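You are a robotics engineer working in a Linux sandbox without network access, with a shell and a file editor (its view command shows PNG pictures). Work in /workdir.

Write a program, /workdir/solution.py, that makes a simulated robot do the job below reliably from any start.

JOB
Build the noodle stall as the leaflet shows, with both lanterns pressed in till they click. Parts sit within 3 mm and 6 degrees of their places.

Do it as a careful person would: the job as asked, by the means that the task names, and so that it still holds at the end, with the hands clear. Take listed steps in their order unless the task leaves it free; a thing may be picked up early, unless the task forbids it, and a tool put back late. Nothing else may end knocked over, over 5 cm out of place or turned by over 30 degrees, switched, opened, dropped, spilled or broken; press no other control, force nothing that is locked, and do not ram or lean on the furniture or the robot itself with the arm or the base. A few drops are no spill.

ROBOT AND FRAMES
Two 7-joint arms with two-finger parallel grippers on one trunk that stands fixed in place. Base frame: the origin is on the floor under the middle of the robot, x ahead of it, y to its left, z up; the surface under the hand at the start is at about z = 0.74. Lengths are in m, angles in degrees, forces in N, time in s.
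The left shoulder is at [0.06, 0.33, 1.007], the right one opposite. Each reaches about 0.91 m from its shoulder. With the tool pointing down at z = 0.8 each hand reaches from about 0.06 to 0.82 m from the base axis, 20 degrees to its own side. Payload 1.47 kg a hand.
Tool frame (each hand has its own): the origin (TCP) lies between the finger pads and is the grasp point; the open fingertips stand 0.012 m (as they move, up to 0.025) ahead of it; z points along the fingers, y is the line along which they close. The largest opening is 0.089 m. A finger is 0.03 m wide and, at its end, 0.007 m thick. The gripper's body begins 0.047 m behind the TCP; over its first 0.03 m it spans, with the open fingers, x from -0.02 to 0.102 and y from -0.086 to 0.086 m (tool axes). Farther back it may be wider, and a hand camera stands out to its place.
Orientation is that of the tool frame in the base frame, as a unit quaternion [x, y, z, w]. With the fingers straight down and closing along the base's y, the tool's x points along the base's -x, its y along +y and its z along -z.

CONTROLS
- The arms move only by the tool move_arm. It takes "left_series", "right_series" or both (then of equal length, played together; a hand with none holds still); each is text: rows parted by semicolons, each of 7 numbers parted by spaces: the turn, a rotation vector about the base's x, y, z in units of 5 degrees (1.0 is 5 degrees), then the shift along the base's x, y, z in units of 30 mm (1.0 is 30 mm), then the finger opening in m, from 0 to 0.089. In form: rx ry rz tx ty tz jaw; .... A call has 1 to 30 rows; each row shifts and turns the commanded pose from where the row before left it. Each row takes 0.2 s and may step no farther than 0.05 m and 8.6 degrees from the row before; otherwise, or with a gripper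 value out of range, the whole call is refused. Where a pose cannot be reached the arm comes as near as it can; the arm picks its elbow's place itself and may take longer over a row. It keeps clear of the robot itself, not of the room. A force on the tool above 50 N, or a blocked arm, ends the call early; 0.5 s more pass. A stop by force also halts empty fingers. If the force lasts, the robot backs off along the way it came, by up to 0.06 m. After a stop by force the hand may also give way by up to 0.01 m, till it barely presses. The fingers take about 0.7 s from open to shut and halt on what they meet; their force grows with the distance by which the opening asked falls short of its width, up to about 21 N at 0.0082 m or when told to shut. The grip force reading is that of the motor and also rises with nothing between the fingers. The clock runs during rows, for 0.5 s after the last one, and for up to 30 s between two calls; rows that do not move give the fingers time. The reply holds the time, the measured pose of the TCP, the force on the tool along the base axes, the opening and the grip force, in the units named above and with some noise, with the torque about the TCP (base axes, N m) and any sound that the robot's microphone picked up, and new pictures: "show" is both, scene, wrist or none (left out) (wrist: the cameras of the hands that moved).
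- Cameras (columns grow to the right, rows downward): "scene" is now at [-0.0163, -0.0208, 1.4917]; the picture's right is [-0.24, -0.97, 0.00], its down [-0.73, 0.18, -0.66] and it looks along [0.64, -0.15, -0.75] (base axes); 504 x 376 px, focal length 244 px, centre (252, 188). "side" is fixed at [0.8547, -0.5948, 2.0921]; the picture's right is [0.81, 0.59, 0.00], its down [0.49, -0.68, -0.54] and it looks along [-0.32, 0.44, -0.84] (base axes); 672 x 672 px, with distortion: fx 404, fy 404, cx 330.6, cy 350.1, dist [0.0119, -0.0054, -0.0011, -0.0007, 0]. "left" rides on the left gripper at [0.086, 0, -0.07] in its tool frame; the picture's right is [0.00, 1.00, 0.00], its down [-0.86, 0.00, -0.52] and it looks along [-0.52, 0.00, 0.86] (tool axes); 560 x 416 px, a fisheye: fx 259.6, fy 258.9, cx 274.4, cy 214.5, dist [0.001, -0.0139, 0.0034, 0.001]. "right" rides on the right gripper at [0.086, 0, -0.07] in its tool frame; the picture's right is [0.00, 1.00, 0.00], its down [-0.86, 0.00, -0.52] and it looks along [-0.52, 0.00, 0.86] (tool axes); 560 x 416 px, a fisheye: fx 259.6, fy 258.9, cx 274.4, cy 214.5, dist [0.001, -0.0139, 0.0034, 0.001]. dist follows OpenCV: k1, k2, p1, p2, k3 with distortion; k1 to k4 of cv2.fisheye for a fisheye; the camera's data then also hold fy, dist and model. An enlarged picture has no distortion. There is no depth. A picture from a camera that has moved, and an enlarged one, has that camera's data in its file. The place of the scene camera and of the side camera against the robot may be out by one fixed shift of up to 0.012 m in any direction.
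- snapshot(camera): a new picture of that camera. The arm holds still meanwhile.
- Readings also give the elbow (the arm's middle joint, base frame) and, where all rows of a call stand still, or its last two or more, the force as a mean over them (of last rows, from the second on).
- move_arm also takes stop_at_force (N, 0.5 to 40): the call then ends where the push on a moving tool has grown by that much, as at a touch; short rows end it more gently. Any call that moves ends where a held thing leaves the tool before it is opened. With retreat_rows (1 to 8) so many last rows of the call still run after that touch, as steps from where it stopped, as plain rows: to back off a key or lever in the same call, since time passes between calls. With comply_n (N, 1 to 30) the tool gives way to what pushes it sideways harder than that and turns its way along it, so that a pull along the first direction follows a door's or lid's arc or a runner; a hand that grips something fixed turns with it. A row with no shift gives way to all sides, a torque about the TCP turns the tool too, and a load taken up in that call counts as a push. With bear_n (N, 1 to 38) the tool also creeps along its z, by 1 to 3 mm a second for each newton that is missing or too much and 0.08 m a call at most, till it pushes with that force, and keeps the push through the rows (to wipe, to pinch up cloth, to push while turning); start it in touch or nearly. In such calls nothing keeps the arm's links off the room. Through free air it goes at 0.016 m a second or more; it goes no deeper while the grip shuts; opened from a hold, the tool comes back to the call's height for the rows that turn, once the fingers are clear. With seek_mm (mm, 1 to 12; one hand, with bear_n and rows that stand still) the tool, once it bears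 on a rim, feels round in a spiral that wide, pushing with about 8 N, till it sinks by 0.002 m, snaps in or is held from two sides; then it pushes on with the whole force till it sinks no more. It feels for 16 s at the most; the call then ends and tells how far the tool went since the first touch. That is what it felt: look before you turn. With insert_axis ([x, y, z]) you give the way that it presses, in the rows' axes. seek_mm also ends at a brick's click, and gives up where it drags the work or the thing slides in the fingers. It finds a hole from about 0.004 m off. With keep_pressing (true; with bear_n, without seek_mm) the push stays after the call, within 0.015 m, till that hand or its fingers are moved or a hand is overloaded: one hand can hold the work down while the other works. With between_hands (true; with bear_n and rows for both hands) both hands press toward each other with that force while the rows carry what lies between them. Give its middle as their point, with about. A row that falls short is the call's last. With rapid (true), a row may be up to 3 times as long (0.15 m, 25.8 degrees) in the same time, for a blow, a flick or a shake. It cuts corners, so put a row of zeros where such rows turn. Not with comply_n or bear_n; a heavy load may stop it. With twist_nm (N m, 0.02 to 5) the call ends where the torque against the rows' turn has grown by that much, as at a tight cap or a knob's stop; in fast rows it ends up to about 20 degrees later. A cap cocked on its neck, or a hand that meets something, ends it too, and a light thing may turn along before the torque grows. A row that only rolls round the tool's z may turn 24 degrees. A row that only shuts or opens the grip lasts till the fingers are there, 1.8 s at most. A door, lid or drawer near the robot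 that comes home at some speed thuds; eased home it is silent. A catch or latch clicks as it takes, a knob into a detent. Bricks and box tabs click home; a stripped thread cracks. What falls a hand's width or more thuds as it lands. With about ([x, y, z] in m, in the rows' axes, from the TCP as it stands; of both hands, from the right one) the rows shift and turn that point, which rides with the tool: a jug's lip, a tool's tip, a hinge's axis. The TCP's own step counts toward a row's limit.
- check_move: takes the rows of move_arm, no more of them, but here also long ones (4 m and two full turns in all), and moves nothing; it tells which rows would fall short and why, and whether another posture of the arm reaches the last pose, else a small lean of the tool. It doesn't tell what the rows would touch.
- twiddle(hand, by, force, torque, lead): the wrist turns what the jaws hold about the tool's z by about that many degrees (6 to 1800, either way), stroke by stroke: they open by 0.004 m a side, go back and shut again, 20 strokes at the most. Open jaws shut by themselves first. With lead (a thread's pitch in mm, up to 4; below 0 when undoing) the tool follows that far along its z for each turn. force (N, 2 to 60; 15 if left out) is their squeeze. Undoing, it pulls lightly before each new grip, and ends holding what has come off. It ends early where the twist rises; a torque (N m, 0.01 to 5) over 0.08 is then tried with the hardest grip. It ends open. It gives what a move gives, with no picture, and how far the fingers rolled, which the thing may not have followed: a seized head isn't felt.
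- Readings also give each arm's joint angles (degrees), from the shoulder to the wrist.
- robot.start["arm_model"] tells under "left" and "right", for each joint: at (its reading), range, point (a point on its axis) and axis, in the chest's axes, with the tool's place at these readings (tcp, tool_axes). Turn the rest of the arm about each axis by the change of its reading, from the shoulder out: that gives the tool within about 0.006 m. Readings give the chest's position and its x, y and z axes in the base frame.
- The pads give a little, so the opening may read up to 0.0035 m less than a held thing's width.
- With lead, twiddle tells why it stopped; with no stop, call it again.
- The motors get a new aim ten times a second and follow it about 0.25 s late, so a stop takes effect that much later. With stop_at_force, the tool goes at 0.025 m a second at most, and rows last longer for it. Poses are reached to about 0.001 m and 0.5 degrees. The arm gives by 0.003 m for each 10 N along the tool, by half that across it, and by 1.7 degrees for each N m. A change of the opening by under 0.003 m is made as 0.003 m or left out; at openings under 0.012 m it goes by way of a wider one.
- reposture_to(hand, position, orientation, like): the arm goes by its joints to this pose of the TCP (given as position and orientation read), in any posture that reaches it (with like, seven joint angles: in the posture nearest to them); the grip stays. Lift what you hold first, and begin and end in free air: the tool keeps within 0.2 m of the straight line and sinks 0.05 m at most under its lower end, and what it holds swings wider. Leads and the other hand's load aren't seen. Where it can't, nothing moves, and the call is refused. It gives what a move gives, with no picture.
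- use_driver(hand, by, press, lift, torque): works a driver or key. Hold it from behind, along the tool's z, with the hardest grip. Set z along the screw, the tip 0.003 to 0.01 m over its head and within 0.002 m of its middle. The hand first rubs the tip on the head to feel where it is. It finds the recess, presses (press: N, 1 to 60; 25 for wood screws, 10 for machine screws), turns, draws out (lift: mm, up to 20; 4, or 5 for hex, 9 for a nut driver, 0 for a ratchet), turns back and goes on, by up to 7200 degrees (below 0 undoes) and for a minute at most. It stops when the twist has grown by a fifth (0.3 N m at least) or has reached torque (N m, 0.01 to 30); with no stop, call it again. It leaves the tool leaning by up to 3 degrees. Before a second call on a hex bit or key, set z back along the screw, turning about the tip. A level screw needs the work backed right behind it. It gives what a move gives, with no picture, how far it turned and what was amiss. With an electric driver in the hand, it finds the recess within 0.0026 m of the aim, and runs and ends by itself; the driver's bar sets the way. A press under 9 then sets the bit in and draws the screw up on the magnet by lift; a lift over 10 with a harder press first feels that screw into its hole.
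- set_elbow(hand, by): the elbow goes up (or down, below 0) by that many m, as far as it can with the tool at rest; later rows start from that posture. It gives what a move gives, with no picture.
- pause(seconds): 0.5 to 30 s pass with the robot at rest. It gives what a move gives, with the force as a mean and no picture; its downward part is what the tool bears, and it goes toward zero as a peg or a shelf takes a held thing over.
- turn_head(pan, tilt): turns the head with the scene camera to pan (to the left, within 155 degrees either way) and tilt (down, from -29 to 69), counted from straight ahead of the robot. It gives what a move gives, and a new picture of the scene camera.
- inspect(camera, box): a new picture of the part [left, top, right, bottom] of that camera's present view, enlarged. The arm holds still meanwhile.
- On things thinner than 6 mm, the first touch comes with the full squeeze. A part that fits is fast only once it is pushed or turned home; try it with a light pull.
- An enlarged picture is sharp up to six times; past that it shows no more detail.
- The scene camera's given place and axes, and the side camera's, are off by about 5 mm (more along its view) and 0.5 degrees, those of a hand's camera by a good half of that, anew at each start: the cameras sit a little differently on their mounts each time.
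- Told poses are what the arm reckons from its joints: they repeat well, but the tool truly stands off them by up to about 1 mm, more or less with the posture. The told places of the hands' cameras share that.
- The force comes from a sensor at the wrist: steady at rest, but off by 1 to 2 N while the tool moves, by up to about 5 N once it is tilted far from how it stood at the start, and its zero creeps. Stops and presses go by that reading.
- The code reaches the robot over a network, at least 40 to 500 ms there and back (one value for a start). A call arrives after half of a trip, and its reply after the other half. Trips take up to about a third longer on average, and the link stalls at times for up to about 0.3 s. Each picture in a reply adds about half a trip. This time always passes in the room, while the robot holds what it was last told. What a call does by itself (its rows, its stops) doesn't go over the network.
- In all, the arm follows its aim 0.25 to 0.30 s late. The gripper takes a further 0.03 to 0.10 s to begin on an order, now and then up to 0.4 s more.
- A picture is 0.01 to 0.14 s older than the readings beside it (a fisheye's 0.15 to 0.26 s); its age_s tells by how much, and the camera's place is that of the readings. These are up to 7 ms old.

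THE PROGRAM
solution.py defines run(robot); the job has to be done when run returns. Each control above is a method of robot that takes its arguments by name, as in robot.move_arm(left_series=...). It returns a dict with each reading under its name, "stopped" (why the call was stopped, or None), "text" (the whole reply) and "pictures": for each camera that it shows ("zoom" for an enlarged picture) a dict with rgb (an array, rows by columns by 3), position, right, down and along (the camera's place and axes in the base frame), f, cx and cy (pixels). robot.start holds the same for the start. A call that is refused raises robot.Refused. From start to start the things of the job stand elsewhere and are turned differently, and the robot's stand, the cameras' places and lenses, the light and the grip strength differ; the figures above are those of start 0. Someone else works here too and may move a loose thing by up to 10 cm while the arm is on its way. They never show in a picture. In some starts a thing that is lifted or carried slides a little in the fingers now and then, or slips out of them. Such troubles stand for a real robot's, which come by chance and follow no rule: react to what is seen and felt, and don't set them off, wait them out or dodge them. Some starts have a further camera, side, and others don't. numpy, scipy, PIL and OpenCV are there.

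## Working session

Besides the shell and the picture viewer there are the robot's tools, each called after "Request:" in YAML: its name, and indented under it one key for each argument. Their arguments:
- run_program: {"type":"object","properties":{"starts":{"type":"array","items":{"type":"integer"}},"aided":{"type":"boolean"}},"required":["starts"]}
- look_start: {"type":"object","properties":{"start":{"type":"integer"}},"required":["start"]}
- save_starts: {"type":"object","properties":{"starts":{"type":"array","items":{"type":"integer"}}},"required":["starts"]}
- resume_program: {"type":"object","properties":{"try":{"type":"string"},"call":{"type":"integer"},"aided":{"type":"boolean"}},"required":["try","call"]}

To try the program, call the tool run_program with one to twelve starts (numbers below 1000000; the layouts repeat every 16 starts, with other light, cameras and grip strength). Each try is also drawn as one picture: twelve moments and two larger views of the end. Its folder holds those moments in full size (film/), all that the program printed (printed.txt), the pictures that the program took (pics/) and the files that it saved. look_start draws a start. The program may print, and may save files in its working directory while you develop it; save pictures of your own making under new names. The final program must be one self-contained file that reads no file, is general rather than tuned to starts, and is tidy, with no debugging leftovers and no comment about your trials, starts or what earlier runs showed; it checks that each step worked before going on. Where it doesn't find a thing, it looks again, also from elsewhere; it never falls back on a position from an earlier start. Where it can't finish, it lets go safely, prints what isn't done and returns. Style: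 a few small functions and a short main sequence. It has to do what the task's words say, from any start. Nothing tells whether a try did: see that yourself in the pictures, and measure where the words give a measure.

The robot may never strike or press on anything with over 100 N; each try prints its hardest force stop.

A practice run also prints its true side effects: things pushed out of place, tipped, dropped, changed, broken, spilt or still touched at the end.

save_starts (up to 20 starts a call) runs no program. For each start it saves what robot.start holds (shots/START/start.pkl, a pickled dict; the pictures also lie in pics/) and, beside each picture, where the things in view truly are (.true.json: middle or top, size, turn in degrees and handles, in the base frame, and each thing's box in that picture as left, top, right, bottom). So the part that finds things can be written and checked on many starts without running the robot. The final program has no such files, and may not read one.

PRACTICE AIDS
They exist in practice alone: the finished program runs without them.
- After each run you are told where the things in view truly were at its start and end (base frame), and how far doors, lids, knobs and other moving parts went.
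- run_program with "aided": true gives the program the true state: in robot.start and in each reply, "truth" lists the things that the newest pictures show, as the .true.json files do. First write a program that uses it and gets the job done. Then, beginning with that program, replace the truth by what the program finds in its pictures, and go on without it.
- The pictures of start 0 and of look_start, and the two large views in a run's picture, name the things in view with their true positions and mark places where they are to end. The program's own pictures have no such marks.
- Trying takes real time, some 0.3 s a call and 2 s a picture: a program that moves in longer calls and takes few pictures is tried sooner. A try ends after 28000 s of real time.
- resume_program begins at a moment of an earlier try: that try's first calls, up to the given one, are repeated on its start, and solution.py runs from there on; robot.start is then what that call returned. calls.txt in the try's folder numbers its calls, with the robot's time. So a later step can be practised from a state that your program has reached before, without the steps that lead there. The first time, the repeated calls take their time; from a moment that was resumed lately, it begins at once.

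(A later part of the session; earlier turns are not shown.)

```bash
cd /workdir && cat src/d_arm.py src/e_plan.py
```

```text
# ---------------------------------------------------------------- the arms

DOWN = pose(turn=180 * Y)
LOOKING_JAW = 60
STILL = [0] * 6


def fingertip(opening):
    """How far the fingertips stand ahead of the tool point."""
    return np.sqrt(55 ** 2 - (opening / 2 - 9) ** 2) - 29.9


@lru_cache(None)
def gripper(narrow, wide):
    """The room that the hand takes up, in the tool frame, while it opens from narrow to wide."""
    tip, root, solids = fingertip(narrow), fingertip(wide), []
    for side in PAIR:
        def ring(dx, outer, z):
            outer = min(wide / 2 + outer, 90)
            return oblong(dx, outer - narrow / 2, z, y=side * (outer + narrow / 2) / 2)
        solids += [Solid(BLACK, ring(31, 7, root - 45), ring(31, 7, tip - 3), ring(26, 7, tip)),
                   Solid(BLACK, ring(20, 13, root - 45), ring(20, 13, tip - 10)),
                   Solid(BLACK, ring(30, 19, root - 55), ring(30, 19, tip - 37)),
                   Solid(BLACK, ring(26, 55, -95), ring(26, 55, tip - 55), ring(26, 30, tip - 44))]
    solids += [Solid(WHITE, oblong(84, 112, -155), oblong(80, 112, -85), oblong(58, 110, -42, x=5)),
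               box(BLACK, 30, 50, -122, -78, x=-46), lathe(WHITE, (48, -290), (48, -155)),
               beam(BLACK, 34, (70, -61), (30, -115), (30, -145), (116, -100), (116, -61))]
    return Kind("hand", Shape(*solids), BLACK, downs=())


def steps_to(start, end, length, turn=6):
    """Poses on the straight way to the end, at most this far apart."""
    shift, about = end[:3, 3] - start[:3, 3], rotvec(end @ inv(start))
    count = int(max(norm(shift) / length, norm(about) / turn)) + 1
    shares = np.arange(1, count + 1)[:, None] / count
    return list(pose(start[:3, 3] + shares * shift, shares * about) @ pose(turn=rotvec(start)))


class Arm:
    """One arm with its gripper and camera. aim is the pose it was last told, T the pose it reports."""

    def __init__(self, robot, side):
        self.robot, self.side, self.load = robot, side, None
        joints = robot.start["arm_model"][side]
        self.shoulder = (np.array(robot.start["chest position"]) + joints["point"][1]) * 1000
        self.roll_sign = np.sign(np.dot(joints["axis"][6], joints["tool_axes"][2]))
        self.read(robot.start)
        self.aim, self.jaw = self.T, self.width
        self.lens = robot.start["pictures"][side]
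        self.mount, self.correction = inv(self.T) @ camera_pose(self.lens), np.eye(4)

    def read(self, reply):
        def value(name):
            return np.array(reply[f"{self.side}_{name}"], float)
        self.T = pose(value("position") * 1000, Rotation.from_quat(value("orientation")).as_rotvec(degrees=True))
        self.width, self.force = float(value("gripper_width")) * 1000, value("contact_force")
        self.elbow, self.roll = value("elbow") * 1000, self.roll_sign * value("joint angles")[6]
        self.stopped, self.text = reply["stopped"], reply["text"]
        if self.load:
            self.load.T = self.T @ self.hold

    def posture(self, T):
        """With the elbow up: the strain of these tool poses (inf: out of reach), the roll, wrist and elbow."""
        axis = T[..., :3, 2]
        flange = T[..., :3, 3] - 247 * axis
        forearm = unit(flange - self.shoulder)
        for _ in range(5):
            offset = unit(forearm - dot(forearm, axis)[..., None] * axis)
            wrist = flange - 76 * offset
            out, reach = unit(wrist - self.shoulder), norm(wrist - self.shoulder, axis=-1)
            up = unit(Z - out[..., 2:] * out)
            bend = np.arccos(((reach ** 2 + 351 ** 2 - 298 ** 2) / (702 * reach)).clip(-1, 1))[..., None]
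            forearm = np.cos(bend + 0.22) * out - np.sin(bend + 0.22) * up
        roll = np.degrees(np.arctan2(-dot(offset, T[..., :3, 1]), dot(offset, T[..., :3, 0])))
        limits = [(reach - 590) / 48, (210 - norm((wrist - self.shoulder)[..., :2], axis=-1)) / 80,
                  (np.abs(angle(forearm, axis) - 85) - 45) / 22]
        strain = sum(np.where(limit > 1, np.inf, limit.clip(0) ** 2) for limit in limits)
        return strain, roll, wrist, wrist - 351 * (np.cos(bend) * out - np.sin(bend) * up)

    def strain(self, T):
        strain, roll = self.posture(T)[:2]
        return strain + np.where(np.abs(roll) > 162, np.inf, ((np.abs(roll) - 120) / 40).clip(0) ** 2)

    def send(self, rows, **options):
        series = "; ".join(" ".join(f"{value:.5f}" for value in [*row, self.jaw / 1000]) for row in rows)
        self.read(self.robot.move_arm(**{f"{self.side}_series": series}, **options))

    def follow(self, path, **options):
        """Run through the poses, one a row. Returns whether it got to the end."""
        for first in range(0, len(path), 29):
            poses = np.array([self.aim, *path[first:first + 29]])
            rows = np.c_[rotvec(poses[1:] @ inv(poses[:-1])) / 5, np.diff(poses[:, :3, 3], axis=0) / 30]
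            self.send([*rows, STILL], **options)
            self.aim = poses[-1]
            offset = inv(self.aim) @ self.T
            if self.stopped or norm(offset[:3, 3]) > 6 or norm(rotvec(offset)) > 3:
                self.aim = self.T
                return False
        return True

    def move(self, T, length=20):
        if not self.follow(steps_to(self.aim, T, length)):
            raise Trouble(f"the {self.side} arm did not get through")

    def settle(self, T, within=0.35):
        """Move to the pose and take out what the readings say is left over."""
        self.move(T, 8)
        for _ in range(3):
            offset = inv(T) @ self.T
            if norm((self.T - T)[:2, 3]) < within and norm(rotvec(offset)) < within:
                break
            self.move(self.aim @ inv(offset), 8)

    def lower(self, distance, force, length):
        """Go straight down until something resists. Returns whether anything did."""
        start, height = self.aim, self.T[2, 3]
        if self.follow(steps_to(start, raised(start, -distance), length), stop_at_force=force):
            return False
        self.aim = raised(start, self.T[2, 3] - height)
        return True

    def grip(self, opening):
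        self.jaw = opening
        self.send([STILL])

    def lift_elbow(self):
        shortfall = self.posture(self.T)[3][2] - self.elbow[2]
        if shortfall > 8:
            self.read(self.robot.set_elbow(hand=self.side, by=shortfall / 1000))

    def look(self, points, margin=12):
        """An enlarged picture that shows these points."""
        local = carry(inv(self.T @ self.mount), points)
        pixels = unit(local[:, :2]) * np.radians(angle(local, Z)).clip(0, 0.8)[:, None] * self.lens["f"]
        picture = enlarge(self.robot, self.side, self.lens, pixels, margin)
        opening = round(self.width)
        return View(picture, self.correction, [Thing(gripper(opening, opening), self.T)])


def enlarge(robot, camera, lens, pixels, margin):
    """The part of a camera's view round these pixels, which are counted from its centre."""
    size, centre = np.array(lens["rgb"].shape[1::-1]), np.array([lens["cx"], lens["cy"]])
    low, high = pixels.min(0) + centre, pixels.max(0) + centre
    half = np.maximum((high - low) / 2 + margin, 40).clip(0, size / 2)
    middle = ((low + high) / 2).clip(half, size - half)
    return robot.inspect(camera=camera, box=np.r_[middle - half, middle + half].astype(int).tolist())["pictures"]["zoom"]


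# ---------------------------------------------------------------- planning

JAWS = pose(turn=180 * unit(X + Y))
GAP = 5


class Ground:
    """A height map of things, in cells of 1 mm, widened by several margins."""
    CORNER, SIZE, MARGINS = np.array([-200, -900]), np.array([1400, 1700]), (2, 5, 9, 16, 55)

    def __init__(self, things, level):
        heights = np.full(self.SIZE, level, np.float32)
        for thing in things:
            for solid in thing.shape.solids:
                corners = carry(thing.T, solid.corners)[:, :2] - self.CORNER
                low, high = (np.clip(v, 0, self.SIZE).astype(int) for v in (corners.min(0), corners.max(0) + 2))
                x, y = (axis + corner for axis, corner in zip(np.ogrid[low[0]:high[0], low[1]:high[1]], self.CORNER))
                top, bottom = np.full(high - low, np.inf), np.full(high - low, -np.inf)
                for a, b, c, d in solid.planes @ inv(thing.T):
                    if c > 1e-4:
                        top = np.minimum(top, (a * x + b * y + d) / -c)
                    else:
                        bottom = np.maximum(bottom, (a * x + b * y + d) / max(-c, 1e-4))
                patch = heights[low[0]:high[0], low[1]:high[1]]
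                np.maximum(patch, top, out=patch, where=top >= bottom)
        self.maps = {}
        for before, margin in zip((0,) + self.MARGINS, self.MARGINS):
            form = cv2.MORPH_ELLIPSE if margin < 20 else cv2.MORPH_RECT
            heights = cv2.dilate(heights, cv2.getStructuringElement(form, (2 * (margin - before) + 1,) * 2))
            self.maps[margin] = heights

    def overlap(self, points, margin):
        """How far each set of points must rise to clear everything within that margin sideways."""
        i, j = np.moveaxis((points[..., :2] - self.CORNER + 0.5).clip(0, self.SIZE - 1).astype(int), -1, 0)
        return (self.maps[margin][i, j] - points[..., 2]).max(-1)

    def arm_overlap(self, arm, poses):
        wrist, elbow = arm.posture(poses)[2:]
        return self.overlap(np.stack([wrist + share * (elbow - wrist) for share in (0, 0.2, 0.4)], -2), 55) + 60

    def crowding(self, arm, poses, hand):
        """A cost for how near the hand comes to things at these poses (inf: it touches)."""
        points = carry(poses, hand.shape.outline)
        costs = [np.where(self.overlap(points, margin) > -1.5, cost, 0) for margin, cost in ((2, np.inf), (5, 3), (9, 1))]
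        return sum(costs) + np.where(self.arm_overlap(arm, poses) > 0, np.inf, 0)

    def rise(self, arm, poses, points):
        """How far these poses must rise for the hand and its load to pass freely."""
        return np.maximum(self.overlap(carry(poses, points), 16) + 14, self.arm_overlap(arm, poses))


def sweep(start, end, whole_turns, bulge):
    """Tool poses from start to end, turning about the vertical by so many whole turns more."""
    leans = [swing(-Z, T[:3, 2]) for T in (start, end)]
    first, last = (pose(turn=-lean) @ pose(turn=rotvec(T)) for lean, T in zip(leans, (start, end)))
    yaw, shift = rotvec(last @ inv(first))[2] + 360 * whole_turns, (end - start)[:3, 3]
    count = int(max((norm(shift) + 3 * norm(bulge)) / 24, (abs(yaw) + norm(leans[1] - leans[0])) / 7)) + 2
    t = np.linspace(0, 1, count)[:, None]
    at = start[:3, 3] + t * shift + np.sin(np.pi * t) * bulge
    return pose(at, leans[0] + t * (leans[1] - leans[0])) @ spins(t[:, 0] * yaw) @ first


def route(arm, end, ground, points):
    """The lowest free way for the hand to that pose: straight up, across, and straight down."""
    best, best_cost = None, np.inf
    for bulge, whole_turns in product((0 * X, -70 * X, 70 * X, 90 * Y, -90 * Y), (0, 1, -1)):
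        path = sweep(arm.aim, end, whole_turns, bulge)
        roll = np.unwrap(arm.posture(path)[1], period=360)
        roll += 360 * np.round((arm.roll - roll[0]) / 360)
        if norm(bulge) >= best_cost or abs(roll[-1]) > 170 or np.abs(roll).max() > max(170, abs(roll[0]) + 3):
            continue
        needed = path[:, 2, 3] + ground.rise(arm, path, points).clip(0)
        apart = np.abs(np.subtract.outer(*[np.arange(len(path))] * 2))
        path[:, 2, 3] = (needed - 15 * (apart - 1).clip(0)).max(1)
        strain = arm.posture(path)[0]
        cost = norm(bulge) + np.ptp(np.r_[path[:, 2, 3], end[2, 3]]) + 20 * strain[np.isfinite(strain).argmax():].max()
        if cost < best_cost:
            best, best_cost = path, cost
    if best is None:
        raise Trouble(f"no free way for the {arm.side} arm")
    return steps_to(arm.aim, best[0], 20) + list(best) + steps_to(best[-1], end, 20)


def open_hand(kind):
    """The hand as it comes down round such a part, and as it lets go of it."""
    return gripper(kind.width + 1, max(kind.width + 2 * GAP, 16))


@lru_cache(None)
def grips(kind):
    """The tool's poses on such a part, in the part's frame, and what speaks against each."""
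    hand, poses, costs = open_hand(kind).shape, [], []
    for shift, pitch, flip, bite in product(kind.shifts, range(-180, 180, 10), (0, 180), kind.bites):
        for aside in (0, -7, 7) if kind.round else (0,):
            at = pose(kind.hub + shift * Y, pitch * X)
            grip = at @ spins(flip) @ JAWS @ pose((aside, 0, bite - fingertip(kind.width)))
            if (kind.round or abs(pitch) < 45) and not (kind.shape.contains(carry(grip, hand.outline))
                                                       or hand.contains(carry(inv(grip), kind.shape.outline))):
                end_on = max(0, 1 - angle(carry(grip, (86, 0, -70)) - kind.hub, Z) / 40)
                poses.append(grip)
                costs.append(abs(shift) / 25 + abs(aside) / 14 + 2 * (1 - bite / kind.bites[0]) + 2 * end_on)
    return np.array(poses), np.array(costs)


def plan_transfer(part, goal, arms, ground, goal_ground):
    """The best arm and grip to take the part to the goal: cost, arm, tool pose here, tool pose there."""
    kind, best = part.kind, (np.inf, None, None, None)
    poses, costs = grips(kind)
    level = spins(np.degrees(np.arctan2(-part.T[2, 0], part.T[2, 1]))) if kind.round else np.eye(4)
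    ends = [T @ kind.turns @ poses[:, None] for T in (part.T @ level, goal)]
    for rank, arm in enumerate(arms):
        awkward = []
        for T in ends:
            lean = angle(T[..., :3, 2], -Z)
            awkward.append(np.where((lean > 62) | (np.abs(T[..., 2, 1]) > 0.2), np.inf, lean / 40 + (lean / 45) ** 2)
                           + arm.strain(T) + arm.strain(raised(T, 60 + kind.sink)))
        least = rank + costs + awkward[0].min(1) + awkward[1].min(1)
        for g in np.argsort(least):
            if least[g] >= best[0]:
                break
            (here, cost_here), (there, cost_there) = [
                (T[g][np.isfinite(cost[g])], cost[g][np.isfinite(cost[g])]) for T, cost in zip(ends, awkward)]
            cost_here = cost_here + ground.crowding(arm, here, open_hand(kind))
            if np.isfinite(cost_here).any():
                cost_there = cost_there + goal_ground.crowding(arm, there, open_hand(kind))
                rolls = arm.posture(here)[1][:, None], arm.posture(there)[1]
                turning = np.abs(rolls[0] - rolls[1]) / 300 + np.abs(rolls[0] - arm.roll) / 600
                total = rank + costs[g] + cost_here[:, None] + cost_there + turning
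                i, j = np.unravel_index(np.argmin(total), total.shape)
                best = min(best, (total[i, j], arm, here[i], there[j]), key=lambda plan: plan[0])
    return best


def plan_look(point, arms, ground, things, distance, slant, roll):
    """The arm and the tool pose to see the point from about that distance and slant, at about that roll."""
    leans = [0 * X] + [lean * carry(spins(way), X) for lean in (12, 25, 40) for way in range(0, 360, 30)]
    turns = (pose(turn=leans)[:, None] @ spins(range(0, 360, 15)) @ DOWN).reshape(-1, 4, 4)
    hand, options = gripper(LOOKING_JAW, LOOKING_JAW).shape.outline, []
    for (rank, arm), stretch in product(enumerate(arms), (1, 1.3, 1.7)):
        cameras = turns @ arm.mount
        sight = unit(cameras[:, :3, 2] - 0.14 * cameras[:, :3, 1])
        poses = pose(point - stretch * distance * sight - cameras[:, :3, 3]) @ turns
        wanted = arm.roll if roll is None else roll
        costs = (2 * rank + 5 * (stretch - 1) + arm.strain(poses) + angle(turns[:, :3, 2], -Z) / 40
                 + np.abs(angle(sight, -Z) - slant) / 15 + np.abs(arm.posture(poses)[1] - wanted) / 60)
        options += [(cost, arm, T) for cost, T in zip(costs, poses) if cost < np.inf]
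    for _, arm, T in sorted(options, key=lambda option: option[0]):
        if ground.rise(arm, T, hand) < 0 and not hidden(point[None], (T @ arm.mount)[:3, 3], things)[0]:
            return arm, T
    raise Trouble("no free place to look from")
```

```bash
cd /workdir && cat src/f_job.py dev/build.py dev/debug.py dev/ed.py dev/rep.py dev/show.py
```

```text
# ---------------------------------------------------------------- the job

SHOULDER = Kind("shoulder", Shape(lathe(WHITE, (85, -400), (85, 70))), WHITE, downs=())
TABLE_HEIGHT = 740
STANDING, LYING = (3, 3, 0.7, 0.5, 0.5, 4), (3, 3, 3, 4, 4, 5)


class Bench:
    """What the robot knows of its bench, and its means of looking and moving there."""

    def __init__(self, robot):
        self.robot, self.head = robot, robot.start["pictures"]["scene"]
        self.arms, self.busy = [Arm(robot, "right"), Arm(robot, "left")], None
        self.base, self.leaflet, self.parts = Thing(BASE), Thing(LEAFLET), [Thing(kind) for kind, _ in PACKED]

    def things(self, *without):
        """Everything whose place is known, but for these."""
        fixed = [Thing(SHOULDER, pose(arm.shoulder)) for arm in self.arms] + [Thing(BENCH, self.base.T)]
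        return [t for t in fixed + [self.base, self.leaflet] + self.parts if t.T is not None and t not in without]

    def ground(self, *without):
        return Ground(self.things(*without), self.base.T[2, 3] + TABLE_TOP)

    def floor(self, points, level=None):
        """The height of the table, mat or base under these points (NaN off the table); the mat's for None."""
        if level:
            return level if points is None else np.where(norm(points[:, :2], axis=1) < 1000, level, np.nan)
        if points is None:
            return self.base.T[2, 3] + MAT_TOP
        x, y, _ = carry(inv(self.base.T), points[:, :2] @ np.eye(2, 3)).T
        zones = [(abs(x + 20) < 85) & (abs(y) < 100), (abs(x + 75.5) < 163.5) & (abs(y) < 418),
                 (abs(x - 50) < 330) & (abs(y) < 620) & ((x < 110) | (y > -360))]
        return self.base.T[2, 3] + np.select(zones, (0, MAT_TOP, TABLE_TOP), np.nan)

    def travel(self, arm, T):
        """Take the hand, and what it holds, to that pose. The other arm is put out of the way first."""
        if self.busy not in (arm, None):
            self.park(self.busy)
        self.busy = arm
        self.arms.sort(key=lambda other: other is not arm)
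        opening = round(arm.jaw if arm.load is None else arm.width)
        points = gripper(opening, opening).shape.outline
        if arm.load:
            points = np.r_[points, carry(arm.hold, arm.load.shape.outline)]
        arm.lift_elbow()
        if not arm.follow(route(arm, T, self.ground(arm.load), points)):
            raise Trouble(f"the {arm.side} arm did not get through")
        arm.lift_elbow()

    def parking(self, arm):
        aside = np.clip(arm.shoulder[1], max(-250, self.base.T[1, 3] - 460 - arm.shoulder[1]), 250)
        places = pose(arm.shoulder + (np.sqrt(310 ** 2 - aside ** 2), aside, 20)) @ spins(range(0, 360, 15)) @ DOWN
        return places[np.argmin(np.abs(arm.posture(places)[1] - np.clip(arm.roll, -90, 90)))]

    def park(self, arm):
        self.travel(arm, self.parking(arm))
        self.busy = None

    def look_at(self, point, radius, distance=250, slant=22, roll=None, arms=None, past=()):
        """Bring a hand camera before the point and picture what lies round it."""
        arm, T = plan_look(point, arms or self.arms, self.ground(), self.things(*past), distance, slant, roll)
        arm.jaw = LOOKING_JAW
        self.travel(arm, T)
        return arm.look(point + circle(radius, 0))

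    def overview(self, points=None):
        """A picture from the head: of these points, or of all that it sees."""
        pixels = np.array([(-1e3, -1e3), (1e3, 1e3)]) if points is None else \
            View(self.head).project(points) - (self.head["cx"], self.head["cy"])
        return View(enlarge(self.robot, "scene", self.head, pixels, 15))

    def find(self, thing, views, spread=LYING):
        """Search the pictures for a thing whose place is not known. Returns whether it was found."""
        others = self.things(thing)
        colours, best = [view.colours(others) for view in views], (0.85, None)
        for thing.T in guesses(thing.kind, views, colours, self.floor)[:5]:
            support = fit(thing, views, others, spread)
            score = support + colour_fill(thing.shape, thing.T[None], views, colours)[0]
            best = max(best, (score, thing.T), key=lambda guess: guess[0])
        thing.T = best[1]
        return thing.T is not None

    def find_base(self):
        """Find the base with the head camera, turning the head if need be."""
        for pan in (None, 0, -30, 30):
            if pan is not None:
                self.head = self.robot.turn_head(pan=pan, tilt=48)["pictures"]["scene"]
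            self.base.T = self.spot_base(self.overview())
            if self.base.T is not None:
                return
        raise Trouble("the base is not to be seen")

    def spot_base(self, view):
        poses = guesses(BASE_ON_MAT, [view], [view.colours([])], lambda points: self.floor(points, TABLE_HEIGHT))
        return best_fit(BASE, poses, [view], (8, 8, 5, 0, 0, 4), 0.6)

    def find_leaflet(self):
        """Clear the arms from before the head camera and find the leaflet, which stands behind the base."""
        for arm in self.arms:
            arm.move(raised(arm.aim, max(0, self.base.T[2, 3] + 300 - arm.T[2, 3])))
        for arm in self.arms[::-1]:
            self.park(arm)
        view = self.overview(carry(self.base.T, box(WHITE, 200, 600, -30, 280, 230).corners))
        self.leaflet.T = self.base.T @ pose((135, -10, TABLE_TOP))

    def calibrate(self, arm, spread):
        """Find how the hand's camera sits on its mount, and the base's pose, from several sides."""
        looks = [(22, -130), (0, -45), (48, 45), (22, 130)][::1 if arm.roll < 0 else -1]
        views = []
        for slant, roll in looks:
            view = self.look_at(carry(self.base.T, -20 * X), 135, 240, slant, roll, [arm], [self.base])
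            seen = self.spot_base(view)
            if seen is not None:
                self.base.T = seen if spread[0] > 3 else self.base.T
                views.append(view)
        if len(views) < 2:
            raise Trouble(f"the {arm.side} hand's camera does not show the base")
        told = views[0].T
        for _ in range(3):
            fit(self.base, views, [], spread, camera_spread=(3, 3, 3, 0.3, 0.3, 0.3))
        arm.correction = inv(told) @ views[0].T

    def survey(self):
        """Look over the whole bench for the parts."""
        spots = [(-150, -170), (-150, -420), (80, -420), (80, -170), (40, 100), (20, 320), (-150, 320), (-150, 70)]
        views = [self.look_at(carry(self.base.T, (x, y, 20)), 200, 300) for x, y in spots]
        for part, (_, rack) in zip(self.parts, PACKED):
            part.T = rack and self.base.T @ pose(rack)
        for part in self.parts:
            if part.T is None:
                self.find(part, views)


def run(robot):
    bench = Bench(robot)
    bench.find_base()
    bench.find_leaflet()
    first, second = sorted(bench.arms, key=lambda arm: norm(arm.shoulder - bench.base.hub))
    bench.calibrate(first, (6, 6, 6, 0.05, 0.05, 1))
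    bench.calibrate(second, (1, 1, 0.5, 0.05, 0.05, 0.1))
    bench.survey()
import sys,glob
s=''.join(open(f).read() for f in sorted(glob.glob('/workdir/src/*.py')))
open('/workdir/dev/prog.py','w').write(s)
for extra in sys.argv[1:]: s+='\n\n'+open(f'/workdir/dev/{extra}.py').read()
open('/workdir/solution.py','w').write(s)
compile(s,'solution.py','exec'); print(len(s.splitlines()),'lines')

import runpy; runpy.run_path('/workdir/solution.py')
# ======================================================= DEVELOPMENT ONLY
import pickle, time, traceback
np.set_printoptions(precision=2, suppress=True, linewidth=200)
_LOG = dict(views=[], fits=[], finds=[]); _S = dict(clock=0, t0=time.time(), bench=None, depth=0, zoom=0)
_F = []
def _say(*a):
    if not _F: _F.append(open('debug.txt', 'w'))
    print(f"[{_S['clock']:.0f}|{time.time()-_S['t0']:.0f}]", *a, file=_F[0], flush=True)
def _rel(T):
    B = _S['bench'].base.T
    T = T if B is None else inv(B) @ T
    return f"{T[:3,3]} tilt {min(angle(T[:3,2],Z),angle(T[:3,2],-Z)):.1f} yaw {np.degrees(np.arctan2(T[1,0],T[0,0])):.1f}"
def _wrap(owner, name):
    def deco(f):
        old = owner[name] if isinstance(owner, dict) else getattr(owner, name)
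        new = lambda *a, **k: f(old, *a, **k)
        owner.__setitem__(name, new) if isinstance(owner, dict) else setattr(owner, name, new)
    return deco
_G = globals()
def _state(things): return [(t.kind.name, t.T.copy()) for t in things if t.T is not None]
@_wrap(Bench, '__init__')
def _(old, s, robot): _S['bench'] = s; old(s, robot)
@_wrap(Arm, 'read')
def _(old, s, reply):
    old(s, reply); _S['clock'] = reply['clock']; s.reply = reply
    extra = [l for l in reply['text'].split('\n') if not l.startswith(('clock', 'left_', 'right_', 'chest', 'head')) and 'joints allow' not in l]
    if reply['stopped'] or extra: _say('   ', s.side, 'stopped:', reply['stopped'], '|', ' / '.join(extra)[:260])
@_wrap(Arm, 'follow')
def _(old, s, path, **k):
    ok = old(s, path, **k)
    if not ok and not k: _say('    follow failed', s.side, 'want', _rel(path[-1]), 'at', _rel(s.T), s.reply[s.side + '_joint angles'], s.force)
    return ok
@_wrap(Arm, 'lift_elbow')
def _(old, s):
    d = s.posture(s.T)[3] - s.elbow; old(s)
    if d[2] > 40: _say('    elbow', s.side, d, '->', s.posture(s.T)[3] - s.elbow, s.reply[s.side + '_joint angles'])
@_wrap(_G, 'enlarge')
def _(old, robot, camera, *a):
    p = old(robot, camera, *a); p['n'] = _S['zoom']; _S['zoom'] += 1; return p
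@_wrap(View, '__init__')
def _(old, s, picture, *a):
    old(s, picture, *a); s.n = picture.get('n')
    if s.n is not None:
        _LOG['views'].append(dict(picture={k: v for k, v in picture.items() if k != 'rgb'}, correction=a[0] if a else np.eye(4),
                                  tool=s.screens[0].T if s.screens else None, width=[round(x.width) for x in _S['bench'].arms if s.screens and x.T is s.screens[0].T]))
@_wrap(_G, 'fit')
def _(old, thing, views, others, spread, *a, **k):
    T0 = thing.T.copy(); cams = [v.T.copy() for v in views]; r = old(thing, views, others, spread, *a, **k)
    if not _S['depth']:
        _LOG['fits'].append(dict(kind=thing.kind.name, T0=T0, T=thing.T.copy(), views=[v.n for v in views], cams=cams, others=_state(others), spread=spread, a=a, k=k, r=r))
        d = inv(T0) @ thing.T
        _say(f"  fit#{len(_LOG['fits'])-1}", thing.kind.name, [v.n for v in views], f"{r:.2f}", 'moved', carry(thing.T, thing.kind.hub) - carry(T0, thing.kind.hub), rotvec(thing.T @ inv(T0)))
    return r
@_wrap(Bench, 'find')
def _(old, s, thing, views, *a):
    others = _state(s.things(thing)); _S['depth'] += 1
    try: r = old(s, thing, views, *a)
    finally: _S['depth'] -= 1
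    _LOG['finds'].append(dict(kind=thing.kind.name, T=thing.T, views=[v.n for v in views], others=others))
    _say(f"  find#{len(_LOG['finds'])-1}", thing.kind.name, [v.n for v in views], r and _rel(thing.T)); return r
@_wrap(_G, 'best_fit')
def _(old, *a):
    _S['depth'] += 1
    try: return old(*a)
    finally: _S['depth'] -= 1
@_wrap(Bench, 'calibrate')
def _(old, s, arm, *a):
    old(s, arm, *a); _say('calibrated', arm.side, arm.correction[:3, 3], rotvec(arm.correction), 'base', s.base.T[:3, 3], rotvec(s.base.T), 'mount', arm.mount[:3, 3])
@_wrap(_G, 'run')
def _(old, robot):
    try: old(robot)
    except Exception: traceback.print_exc(file=__import__('sys').stdout)
    finally:
        _LOG['end'] = _state(_S['bench'].things()) if _S['bench'].base.T is not None else []
        pickle.dump(_LOG, open('log.pkl', 'wb')); _say('end')
def sub(p,a,b):
    import glob
    p=p if '/' in p else glob.glob('/workdir/src/'+p+'_*.py')[0]
    s=open(p).read(); assert s.count(a)==1,(p,a[:60],s.count(a)); open(p,'w').write(s.replace(a,b))
import sys,glob,pickle,time,re; sys.path.insert(0,'/workdir/dev')
import prog as P; from prog import *; from show import *
from PIL import Image
np.set_printoptions(precision=2,suppress=True,linewidth=200)
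PL=[(465,-152),(365,-52),(415,-2),(315,-52),(415,-152),(265,-202),(365,-152),(415,-102),(415,-102),(365,-102),(265,-202),(365,-202),(365,-152),(415,-152),(315,-102),(415,-52)]
KINDS={k.name:k for k in vars(P).values() if isinstance(k,Kind)}; KINDS['base']=BASE
class R: pass
class Run:
    def __init__(s,name):
        s.dir=sorted(glob.glob(f'/workdir/runs/*{name}'))[-1]; s.log=pickle.load(open(s.dir+'/log.pkl','rb')); s.start=int(s.dir.split('start')[-1])
        s.files=sorted(glob.glob(s.dir+'/pics/*zoom.png'),key=lambda f:int(re.findall(r'(\d+)_zoom',f)[0])); s.v={v['picture']['n']:v for v in s.log['views']}
        s.true=pose((*(np.array(PL[s.start%16])+(210.2,-4.7)),767))
    def view(s,n,corr=None):
        v=s.v[n]; p=dict(v['picture'],rgb=np.array(Image.open(s.files[n]).convert('RGB')))
        w=v['width'][0] if v['width'] else 60
        return View(p,v['correction'] if corr is None else corr,[Thing(gripper(w,w),v['tool'])] if v['tool'] is not None else [])
    def things(s,L): return [Thing(KINDS[n],T) for n,T in L]
    def fit(s,i):
        f=s.log['fits'][i]; views=[s.view(n) for n in f['views']]
        for v,c in zip(views,f['cams']): v.T=c
        return f,Thing(KINDS[f['kind']],f['T0']),views,s.things(f['others'])
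import numpy as np,cv2
from PIL import Image
LUT=np.array([(230,170,60),(120,60,30),(40,90,255),(255,0,0),(0,200,180),(20,20,120),(0,0,0),(255,255,255),(70,110,80),(200,190,160),(255,0,255)],np.uint8)
def sheet(ims,cols,out='/workdir/v.png',sc=1):
    h=max(i.shape[0] for i in ims); w=max(i.shape[1] for i in ims)
    W=np.zeros((h*((len(ims)+cols-1)//cols),w*cols,3),np.uint8)
    for k,i in enumerate(ims): W[k//cols*h:k//cols*h+i.shape[0],k%cols*w:k%cols*w+i.shape[1]]=i
    if sc!=1: W=cv2.resize(W,None,fx=sc,fy=sc,interpolation=cv2.INTER_AREA)
    Image.fromarray(W).save(out)
def overlay(P,view,things,others=(),label='',gamma=0.8,sc=1):
    im=(255*(view.rgb/255)**gamma).astype(np.uint8)
    if sc!=1: im=cv2.resize(im,None,fx=sc,fy=sc,interpolation=cv2.INTER_CUBIC)
    for t in things:
        if t.T is None: continue
        pts,_=P.visible_edges(t,view,[o for o in others if o is not t])
        for u in (view.project(pts)+.5)*sc-.5: im[int(round(u[1])),int(round(u[0]))]=(0,255,255); im[int(round(u[1]))+1,int(round(u[0]))]=(0,255,255)
    cv2.putText(im,label,(4,14),0,.5,(255,0,255))
    return im
```

```bash
cd /workdir && cat dev/t4.py; cat dev/mock.py; cat dev/meas.py; ls runs; ls runs/010_start2 runs/010_start2/pics | head -50; cat runs/010_start12/debug.txt
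```

```text
from rep import *
ims=[]
for name in ('010_start2','010_start12','011_start3'):
    r=Run(name); v=r.view(1); ims.append(cv2.resize(v.rgb.astype(np.uint8),None,fx=1.2,fy=1.2))
sheet(ims,3)
r=Run('010_start2'); T=r.things(r.log['end'])
for t in T[5:]:
    for c in set(t.shape.colours):
        out=[]
        for n in range(10,18):
            v=r.view(n); p=carry(t.T,t.shape.skin[t.shape.colours==c]); nr=t.shape.normals[t.shape.colours==c]@t.T[:3,:3].T
            ok=v.shows(v.project(p))&(dot(nr,unit(v.T[:3,3]-p))>0.4)&~hidden(p,v.T[:3,3],T+v.screens); u=v.project(p[ok]).round().astype(int)
            sm=cv2.GaussianBlur(v.rgb,(0,0),1)[u[:,1],u[:,0]]; L=np.log(sm+6)+0.35*(sm/255)**4; out.append(np.c_[L[:,0]-L[:,1],L[:,2]-L[:,1],sm.max(1) if len(sm) else []])
        o=np.concatenate(out)
        if len(o)>5: print(t.kind.name,c,len(o),*np.percentile(o,[15,50,85],axis=0).T.round(2))
# kinematic stand-in for the robot, for checking the planners without pictures
import sys,time,pickle; sys.path.insert(0,'/workdir/dev')
import prog as P; from prog import *
np.set_printoptions(precision=1,suppress=True,linewidth=200)
PL=[(465,-152),(365,-52),(415,-2),(315,-52),(415,-152),(265,-202),(365,-152),(415,-102),(415,-102),(365,-102),(265,-202),(365,-202),(365,-152),(415,-152),(315,-102),(415,-52)]
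class R: pass
def follow(s,path,**k):
    r=np.unwrap(s.posture(np.array([s.T,*path]))[1],period=360); s.roll=r[-1]+360*round((s.roll-r[0])/360); s.T=s.aim=path[-1]; s.rows=getattr(s,'rows',0)+len(path); s.top=max(p[2,3] for p in path)
    if s.load: s.load.T=s.T@s.hold
    return True
Arm.follow=follow; Arm.lift_elbow=lambda s:None; Arm.look=lambda s,*a:None
def make(i):
    r=R(); r.start=pickle.load(open(f'/workdir/shots/{i}/start.pkl','rb')); b=Bench(r)
    b.base.T=pose((*(np.array(PL[i])+(210,-5)),767)); b.overview=lambda *a:None
    return b
if __name__=='__main__':
  for i in (0,2,5,12):
    b=make(i); t=time.time(); b.find_leaflet(); print(i,[(a.side,a.T[:3,3],round(a.roll)) for a in b.arms])
    for arm in list(b.arms):
        for sl,ro in [(22, -130), (0, -45), (48, 45), (22, 130)]:
            b.look_at(carry(b.base.T,-20*X),135,240,sl,ro,[arm],[b.base]); print('  ',arm.side,arm.T[:3,3]-b.base.T[:3,3],round(angle(arm.T[:3,2],-Z)),round(arm.roll),round(arm.top-767),arm.rows,round(time.time()-t,1))
    for x,y in [(-150, -170), (-150, -420), (80, -420), (80, -170), (40, 100), (20, 320), (-150, 320), (-150, 70)]:
        b.look_at(carry(b.base.T,(x,y,20)),200,300); arm=b.busy;  print('  s',arm.side,arm.T[:3,3]-b.base.T[:3,3],round(angle(arm.T[:3,2],-Z)),round(arm.roll),end=';')
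    print()
import numpy as np, cv2, json, glob
from PIL import Image
from scipy.spatial.transform import Rotation as Rot
from scipy.optimize import least_squares
def pose(p=(0,0,0),R=None):
    T=np.eye(4); T[:3,3]=p
    if R is not None: T[:3,:3]=R
    return T
def rot(ax,a): return Rot.from_euler(ax,a,degrees=True).as_matrix()
def delta(v): return pose(v[:3],Rot.from_rotvec(v[3:6]).as_matrix())
def app(T,P): return P@T[:3,:3].T+T[:3,3]
def unit(v): return v/np.maximum(np.linalg.norm(v,axis=-1,keepdims=True),1e-12)
class View:
    def __init__(s,f):
        j=json.load(open(f.replace('.png','.json'))); s.rgb=np.array(Image.open(f).convert('RGB')); s.name=f
        s.T0=pose(j['position'],Rot.from_matrix(np.c_[j['right'],j['down'],j['along']]).as_matrix()); s.T=s.T0.copy(); s.f,s.c=j['f'],np.array([j['cx'],j['cy']])
        s.im=cv2.GaussianBlur(np.sqrt(s.rgb.astype(np.float32)+4)*16,(0,0),0.8)
    def proj(s,X,T=None,fs=1):
        T=s.T if T is None else T
        c=(X-T[:3,3])@T[:3,:3]; return c[...,:2]/c[...,2:]*s.f*fs+s.c
    def ray(s,uv):
        return unit(np.r_[(np.array(uv)-s.c)/s.f,1]@s.T[:3,:3].T)
def loft(rings):
    """convex solid through rings (K,N,3), counter-clockwise about the direction first->last"""
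    V=np.array(rings,float); W=np.roll(V,-1,1)
    n=unit(np.cross(W[:-1]-V[:-1]+W[1:]-V[1:],V[1:]-V[:-1]+W[1:]-W[:-1]))
    cap=unit(np.cross(V[0]-V[0].mean(0),W[0]-V[0].mean(0)).sum(0)); N=V.shape[1]
    m=np.concatenate([np.tile(-cap,(1,N,1)),n,np.tile(cap,(1,N,1))])
    E=np.concatenate([np.stack([V,W,m[:-1],m[1:]],2).reshape(-1,4,3),np.stack([V[:-1],V[1:],n,np.roll(n,1,1)],2).reshape(-1,4,3)])
    nn=np.r_[n.reshape(-1,3),[-cap,cap]]; pp=np.r_[V[:-1].reshape(-1,3),[V[0,0],V[-1,0]]]
    return E,np.c_[nn,(nn*pp).sum(1)]
def circ(r,z,x=0,y=0,N=24):
    a=np.arange(N)*2*np.pi/N; r=r*(1+0.33*(np.pi/N)**2); return np.c_[x+r*np.cos(a),y+r*np.sin(a),np.full(N,z)]
def rect(dx,dy,z,x=0,y=0): return np.array([[x-dx/2,y-dy/2,z],[x+dx/2,y-dy/2,z],[x+dx/2,y+dy/2,z],[x-dx/2,y+dy/2,z]])
def box(dx,dy,z0,z1,x=0,y=0): return loft([rect(dx,dy,z0,x,y),rect(dx,dy,z1,x,y)])
def lathe(*rz,x=0,y=0): return loft([circ(r,z,x,y) for r,z in rz])
def rim(V,up=(0,0,1)):
    u=np.tile(up,(len(V),1)); return np.stack([V,np.roll(V,-1,0),u,-u],1),None
def slabx(yz,x0,x1): return loft([[[x,y,z] for y,z in yz] for x in (x0,x1)])
def slaby(xz,y0,y1): return loft([[[x,y,z] for x,z in xz[::-1]] for y in (y0,y1)])
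def hidden(P,C,planes,eps=0.3):
    out=np.zeros(len(P),bool)
    for pl in planes:
        a=P@pl[:,:3].T-pl[:,3]+eps; b=(C-P)@pl[:,:3].T
        with np.errstate(all='ignore'): t=-a/b
        lo=np.where(b<0,t,0).max(1).clip(0); hi=np.where(b>0,t,1).min(1).clip(None,1); out|=lo<hi
    return out
def samples(parts,Cm,pxmm,step=7,occ=()):
    E=np.concatenate([p[0] for p in parts]); v=Cm-(E[:,0]+E[:,1])/2
    a=(E[:,2]*v).sum(1)>0; b=(E[:,3]*v).sum(1)>0; sharp=(E[:,2]*E[:,3]).sum(1)<0.85
    ids=np.nonzero((a!=b)|(a&b&sharp))[0]; n=np.maximum(1,(np.linalg.norm(E[ids,1]-E[ids,0],axis=1)*pxmm/step)).astype(int)
    i=np.repeat(ids,n); t=np.concatenate([(np.arange(k)+.5)/k for k in n])[:,None]
    P=E[i,0]*(1-t)+E[i,1]*t; ok=~hidden(P,Cm,[p[1] for p in parts if p[1] is not None]+list(occ))
    return i[ok],t[ok]
def search(v,uv,nr,R):
    k=np.arange(-R-1,R+2); tg=nr[:,::-1]*[1,-1]; pr=0
    for o in(-1.5,0,1.5):
        q=(uv[:,None]+k[None,:,None]*nr[:,None]+o*tg[:,None]).astype(np.float32)
        pr=pr+cv2.remap(v.im,q[...,0]-OFF,q[...,1]-OFF,cv2.INTER_LINEAR,borderMode=cv2.BORDER_REPLICATE)/3
    g=np.linalg.norm(pr[:,2:]-pr[:,:-2],axis=2)/2; kk=k[1:-1]
    pk=np.zeros_like(g); pk[:,1:-1]=np.where((g[:,1:-1]>=g[:,2:])&(g[:,1:-1]>g[:,:-2]),g[:,1:-1],0)
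    j=(np.sqrt(pk)*np.exp(-0.5*(kk/(R*0.8))**2)).argmax(1).clip(1,len(kk)-2); r=np.arange(len(g))
    a,b,c=g[r,j-1],g[r,j],g[r,j+1]; d=kk[j]+np.clip(0.5*(a-c)/np.minimum(a-2*b+c,-1e-6),-1,1)
    h,w=v.rgb.shape[:2]; ok=(pk[r,j]>2.5)&(uv>3).all(1)&(uv[:,0]<w-4)&(uv[:,1]<h-4)
    return uv+d[:,None]*nr,ok
OFF=0.5
def mfit(views,model,p0,free,cal=None,Rs=(12,8,5,3,3),verbose=True,occ=None):
    """model(p)->(parts in mm, T mm->world m scale). p dict. cal: fit the camera offset too"""
    p=dict(p0); x=np.array([p[k] for k in free],float)
    def cams(p): return [v.T0@delta(np.r_[[p['c%d'%i] for i in range(3)],np.radians([p['c%d'%i] for i in range(3,6)])]*[.001,.001,.001,1,1,1])@delta(np.array([p.get('v%d_%d'%(n,i),0) for i in range(6)])*[.001,.001,.001,.01745,.01745,.01745]) for n,v in enumerate(views)]
    for R in Rs:
        parts,T=model(p); E=np.concatenate([q[0] for q in parts]); obs=[]
        for v,Tc in zip(views,cams(p)):
            v.T=Tc; Cm=app(np.linalg.inv(T),Tc[:3,3])*1000; i,t=samples(parts,Cm,v.f/np.linalg.norm(Cm),occ=occ(p) if occ else ())
            P=E[i,0]*(1-t)+E[i,1]*t; uv=v.proj(app(T,P/1000),fs=p.get('fs',1)); tg=unit(v.proj(app(T,(P+unit(E[i,1]-E[i,0]))/1000),fs=p.get('fs',1))-uv); nr=tg[:,::-1]*[1,-1]
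            q,ok=search(v,uv,nr,R); obs.append((i[ok],t[ok],q[ok],nr[ok])); v.uv=uv; v.q=q[ok]
        def res(x,split=False):
            p.update(zip(free,x)); parts,T=model(p); E=np.concatenate([q[0] for q in parts])
            r=[((v.proj(app(T,(E[i,0]*(1-t)+E[i,1]*t)/1000),Tc,p.get('fs',1))-q)*nr).sum(1) for v,Tc,(i,t,q,nr) in zip(views,cams(p),obs)]
            return r if split else np.concatenate(r+[(x-np.array([p0[k] for k in free]))*0.1])
        s=least_squares(res,x,loss='cauchy',f_scale=max(0.6,R/5),max_nfev=8,diff_step=None); x=s.x
    rr=res(x,True)
    for v,Tc in zip(views,cams(p)): v.T=Tc
    if verbose: print(' '.join('%s=%.2f'%(k,p[k]) if k!='fs' else 'fs=%.4f'%p[k] for k in free if k[0]!='v'),'\n   med px',[round(float(np.median(abs(r))),2) for r in rr if len(r)])
    return p
def draw(views,cols=3,sc=1,out='/workdir/v.png',flip=False):
    ims=[]
    for v in views:
        im=cv2.resize(v.rgb,None,fx=sc,fy=sc,interpolation=cv2.INTER_CUBIC)
        for u in v.uv:
            if np.abs(u).max()<5000: cv2.circle(im,tuple(int(a) for a in u*sc),1,(0,255,255),-1)
        ims.append(im[::-1,::-1] if flip else im)
    while len(ims)%cols: ims.append(ims[0]*0)
    Image.fromarray(np.concatenate([np.concatenate(ims[i:i+cols],1) for i in range(0,len(ims),cols)])).save(out)
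def ortho(v,o,ex,ey,w,h,s):
    """picture of plane o+a*ex+b*ey, a in +-w/2, b in +-h/2 (mm), s px/mm, with 10 mm ticks"""
    a,b=np.meshgrid((np.arange(int(w*s))+.5)/s-w/2,h/2-(np.arange(int(h*s))+.5)/s)
    uv=v.proj(np.array(o)+(a[...,None]*np.array(ex)+b[...,None]*np.array(ey))/1000).astype(np.float32)
    im=cv2.remap(v.rgb,uv[...,0]-OFF,uv[...,1]-OFF,cv2.INTER_CUBIC)
    im=(255*(im/255.)**0.7).astype(np.uint8)
    for i in range(-int(w/20),int(w/20)+1):
        for j in range(-int(h/20),int(h/20)+1):
            cv2.drawMarker(im,(int((i*10+w/2)*s),int((h/2-j*10)*s)),(0,255,255) if i and j else (255,0,255),cv2.MARKER_CROSS,5)
    return im
002_start15
003_start15
004_start5
005_start5
006_start15
007_start5
008_start5
009_start0
009_start12
009_start2
009_start5
010_start12
010_start2
011_start3
runs/010_start2:
calls.txt
film
film.png
log.pkl
pics
printed.txt
solution.py

runs/010_start2/pics:
000_left.json
000_left.png
000_right.json
000_right.png
000_scene.json
000_scene.png
000_side.json
000_side.png
001_zoom.json
001_zoom.png
011_zoom.json
011_zoom.png
014_zoom.json
014_zoom.png
017_zoom.json
017_zoom.png
020_zoom.json
020_zoom.png
024_zoom.json
024_zoom.png
031_zoom.json
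031_zoom.png
034_zoom.json
034_zoom.png
037_zoom.json
037_zoom.png
040_zoom.json
040_zoom.png
042_zoom.json
042_zoom.png
045_zoom.json
045_zoom.png
053_zoom.json
053_zoom.png
055_zoom.json
055_zoom.png
058_zoom.json
058_zoom.png
060_zoom.json
060_zoom.pngcat: runs/010_start12/debug.txt: No such file or directory
```

View /workdir/start0/pics/000_scene.png

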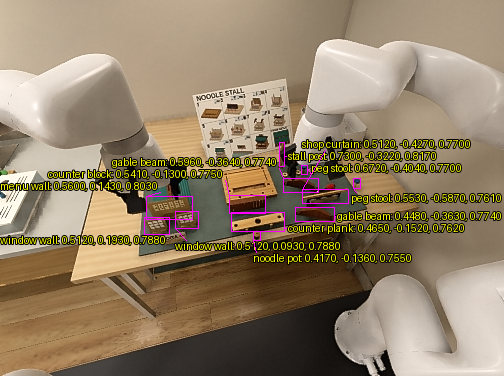

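```bash
cd /workdir/dev && sed -i "s/,'011_start3'//" t4.py && python3 build.py && python3 t4.py; cat ../runs/010_start12/printed.txt | head -60
```

```text
954 lines
roof 1 54 [0.32 0.46 0.65] [-0.61 -0.47 -0.37] [ 32.72 115.21 135.87]
roof 4 405 [-0.73 -0.7  -0.55] [-0.11 -0.11 -0.09] [ 82.63 105.31 117.01]
counter block 1 294 [0.47 0.53 0.75] [-0.8  -0.54 -0.43] [ 37.1   79.   132.79]
gable beam 1 240 [0.47 0.55 0.72] [-0.67 -0.52 -0.41] [ 28.14  77.36 112.11]
gable beam 1 219 [0.44 0.54 0.66] [-0.73 -0.54 -0.39] [ 44.67  96.64 117.59]
lantern 0 25 [0.21 0.28 0.35] [-1.08 -0.73 -0.52] [37.89 82.27 97.92]
lantern 3 215 [1.51 1.86 1.98] [-0.38 -0.32 -0.23] [ 98.08 157.24 184.57]
lantern 6 108 [-0.07  0.05  0.51] [-0.22 -0.15 -0.1 ] [13.05 25.47 60.33]
lantern 0 20 [-0.09  0.21  0.3 ] [-1.03 -0.78 -0.15] [ 55.1   71.55 118.74]
lantern 3 180 [1.51 1.87 2.  ] [-0.38 -0.33 -0.23] [ 94.37 153.9  175.38]
lantern 6 84 [-0.03  0.06  0.41] [-0.22 -0.15 -0.09] [ 9.5  23.89 68.51]
stool 0 56 [0.26 0.37 0.43] [-0.79 -0.64 -0.35] [ 68.3  101.05 129.37]
stool 2 173 [-0.54 -0.48  0.05] [-0.02  0.36  0.38] [ 74.5  125.85 140.26]
stool 0 166 [0.27 0.35 0.39] [-0.71 -0.59 -0.46] [ 75.27 168.1  205.64]
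stool 2 167 [-0.54 -0.24  0.14] [-0.2   0.24  0.38] [ 39.46  86.47 123.87]
stool 0 49 [0.2  0.31 0.37] [-0.71 -0.57 -0.35] [56.4  75.02 84.68]
stool 2 238 [-0.69 -0.48 -0.14] [0.13 0.34 0.42] [ 69.57 117.54 122.29]
pot 0 212 [0.34 0.37 0.4 ] [-0.81 -0.72 -0.62] [107.14 133.62 158.02]
pot 6 107 [-0.1  -0.01  0.29] [-0.57 -0.11 -0.05] [ 2.86  7.54 28.26]
counter plank 0 595 [0.27 0.31 0.34] [-0.63 -0.57 -0.51] [ 98.21 210.06 229.7 ]
curtain 0 132 [0.3  0.33 0.37] [-0.81 -0.63 -0.55] [103.   147.69 194.1 ]
curtain 5 128 [-0.09  0.13  0.29] [-0.51 -0.18  0.26] [ 13.72  49.93 101.56]
menu wall 0 19 [0.19 0.22 0.23] [-0.51 -0.44 -0.4 ] [ 64.91 119.27 140.33]
sign 7 20 [0.05 0.07 0.09] [-0.28 -0.18 -0.16] [ 64.97 124.18 143.59]
window wall 0 52 [0.14 0.23 0.4 ] [-0.84 -0.49 -0.29] [50.6  58.15 98.81]
window wall 0 26 [0.18 0.23 0.36] [-0.83 -0.48 -0.37] [ 72.45  93.36 126.93]
post 0 142 [0.31 0.36 0.39] [-0.81 -0.72 -0.57] [ 94.85 132.4  161.51]
post 0 150 [0.29 0.36 0.38] [-0.79 -0.7  -0.53] [100.66 135.04 159.42]
post 0 176 [0.31 0.37 0.41] [-0.81 -0.73 -0.55] [ 93.77 122.64 150.03]
post 0 247 [0.3  0.37 0.41] [-0.86 -0.73 -0.54] [ 92.64 113.74 144.89]
[3|3]     right stopped: None | right joints allow a turn about the tool's z of: [110.0, -300.0]
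[4|3]     left stopped: None | left joints allow a turn about the tool's z of: [30.0, -310.0]
[10|7]     left stopped: None | left joints allow a turn about the tool's z of: [170.0, -330.0]
[14|10]     right stopped: None | right joints allow a turn about the tool's z of: [150.0, -350.0]
[22|15]     right stopped: None | right joints allow a turn about the tool's z of: [40.0, -340.0]
[28|20]     right stopped: None | right joints allow a turn about the tool's z of: [120.0, -260.0]
[36|26]     right stopped: None | right joints allow a turn about the tool's z of: [210.0, -180.0]
[42|30]     right stopped: None | right joints allow a turn about the tool's z of: [300.0, -80.0]
[43|32]   fit#0 base [2, 3, 4, 5] 0.95 moved [ 6.15 -2.01 -1.52] [-0.06  0.04 -0.68]
[43|32]   fit#1 base [2, 3, 4, 5] 0.96 moved [ 0.03 -0.02  0.09] [-0.07  0.03 -0.34]
[43|32]   fit#2 base [2, 3, 4, 5] 0.97 moved [ 0.01 -0.01 -0.03] [-0.06  0.03 -0.17]
[43|32] calibrated right [3.99 5.03 4.2 ] [ 0.01 -0.73  0.94] base [ 574.84 -157.28  767.16] [-0.18  0.1  -1.04] mount [ 87.7   -0.52 -69.1 ]
[51|36]     right stopped: None | right joints allow a turn about the tool's z of: [330.0, -170.0]
[58|40]     left stopped: None | left joints allow a turn about the tool's z of: [70.0, -290.0]
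[60|41]     left stopped: None | left joints allow a turn about the tool's z of: [70.0, -320.0]
[65|45]     left stopped: None | left joints allow a turn about the tool's z of: [130.0, -250.0]
[72|49]     left stopped: None | left joints allow a turn about the tool's z of: [240.0, -140.0]
[77|53]     left stopped: None | left joints allow a turn about the tool's z of: [320.0, -70.0]
[77|55]   fit#3 base [6, 7, 8, 9] 0.98 moved [ 0.57  0.31 -0.54] [ 0.05 -0.08  0.22]
[77|55]   fit#4 base [6, 7, 8, 9] 0.98 moved [-0.    0.03 -0.02] [ 0.02 -0.06  0.1 ]
[77|55]   fit#5 base [6, 7, 8, 9] 0.98 moved [-0.01  0.02  0.03] [ 0.01 -0.04  0.08]
[77|55] calibrated left [2.86 3.53 3.29] [-0.08 -0.69  0.27] base [ 575.4  -156.92  766.63] [-0.1  -0.08 -0.64] mount [ 86.56   0.47 -70.07]
[82|58]     left stopped: None | left joints allow a turn about the tool's z of: [290.0, -110.0]
[89|63]     left stopped: None | left joints allow a turn about the tool's z of: [360.0, -130.0]
[94|66]     left stopped: None | left joints allow a turn about the tool's z of: [340.0, -150.0]
[95|67]     elbow left [ 142.01 -205.24   95.19] -> [ 45.93 -37.66   4.95] [-32.8, -34.5, -16.7, 137.1, -9.5, 76.4, 105.7]
[99|69]     right stopped: None | right joints allow a turn about the tool's z of: [270.0, -80.0]
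[103|72]     right stopped: None | right joints allow a turn about the tool's z of: [280.0, -90.0]
[107|75]     right stopped: None | right joints allow a turn about the tool's z of: [260.0, -110.0]
[111|78]     right stopped: None | right joints allow a turn about the tool's z of: [250.0, -120.0]
[116|82]     right stopped: None | right joints allow a turn about the tool's z of: [250.0, -120.0]
[120|84]     right stopped: None | right joints allow a turn about the tool's z of: [240.0, -130.0]
[125|87]     right stopped: None | right joints allow a turn about the tool's z of: [230.0, -120.0]
[125|91]   find#0 roof [10, 11, 12, 13, 14, 15, 16, 17] [ 21.   329.55 -17.62] tilt 0.5 yaw -67.0
[125|98]   find#1 counter block [10, 11, 12, 13, 14, 15, 16, 17] False
[125|104]   find#2 gable beam [10, 11, 12, 13, 14, 15, 16, 17] False
[125|109]   find#3 gable beam [10, 11, 12, 13, 14, 15, 16, 17] False
[125|111]   find#4 lantern [10, 11, 12, 13, 14, 15, 16, 17] False
[125|113]   find#5 lantern [10, 11, 12, 13, 14, 15, 16, 17] False
[125|118]   find#6 stool [10, 11, 12, 13, 14, 15, 16, 17] False
[125|124]   find#7 stool [10, 11, 12, 13, 14, 15, 16, 17] False
[125|130]   find#8 stool [10, 11, 12, 13, 14, 15, 16, 17] False
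[125|135]   find#9 pot [10, 11, 12, 13, 14, 15, 16, 17] False
[125|135] end
```

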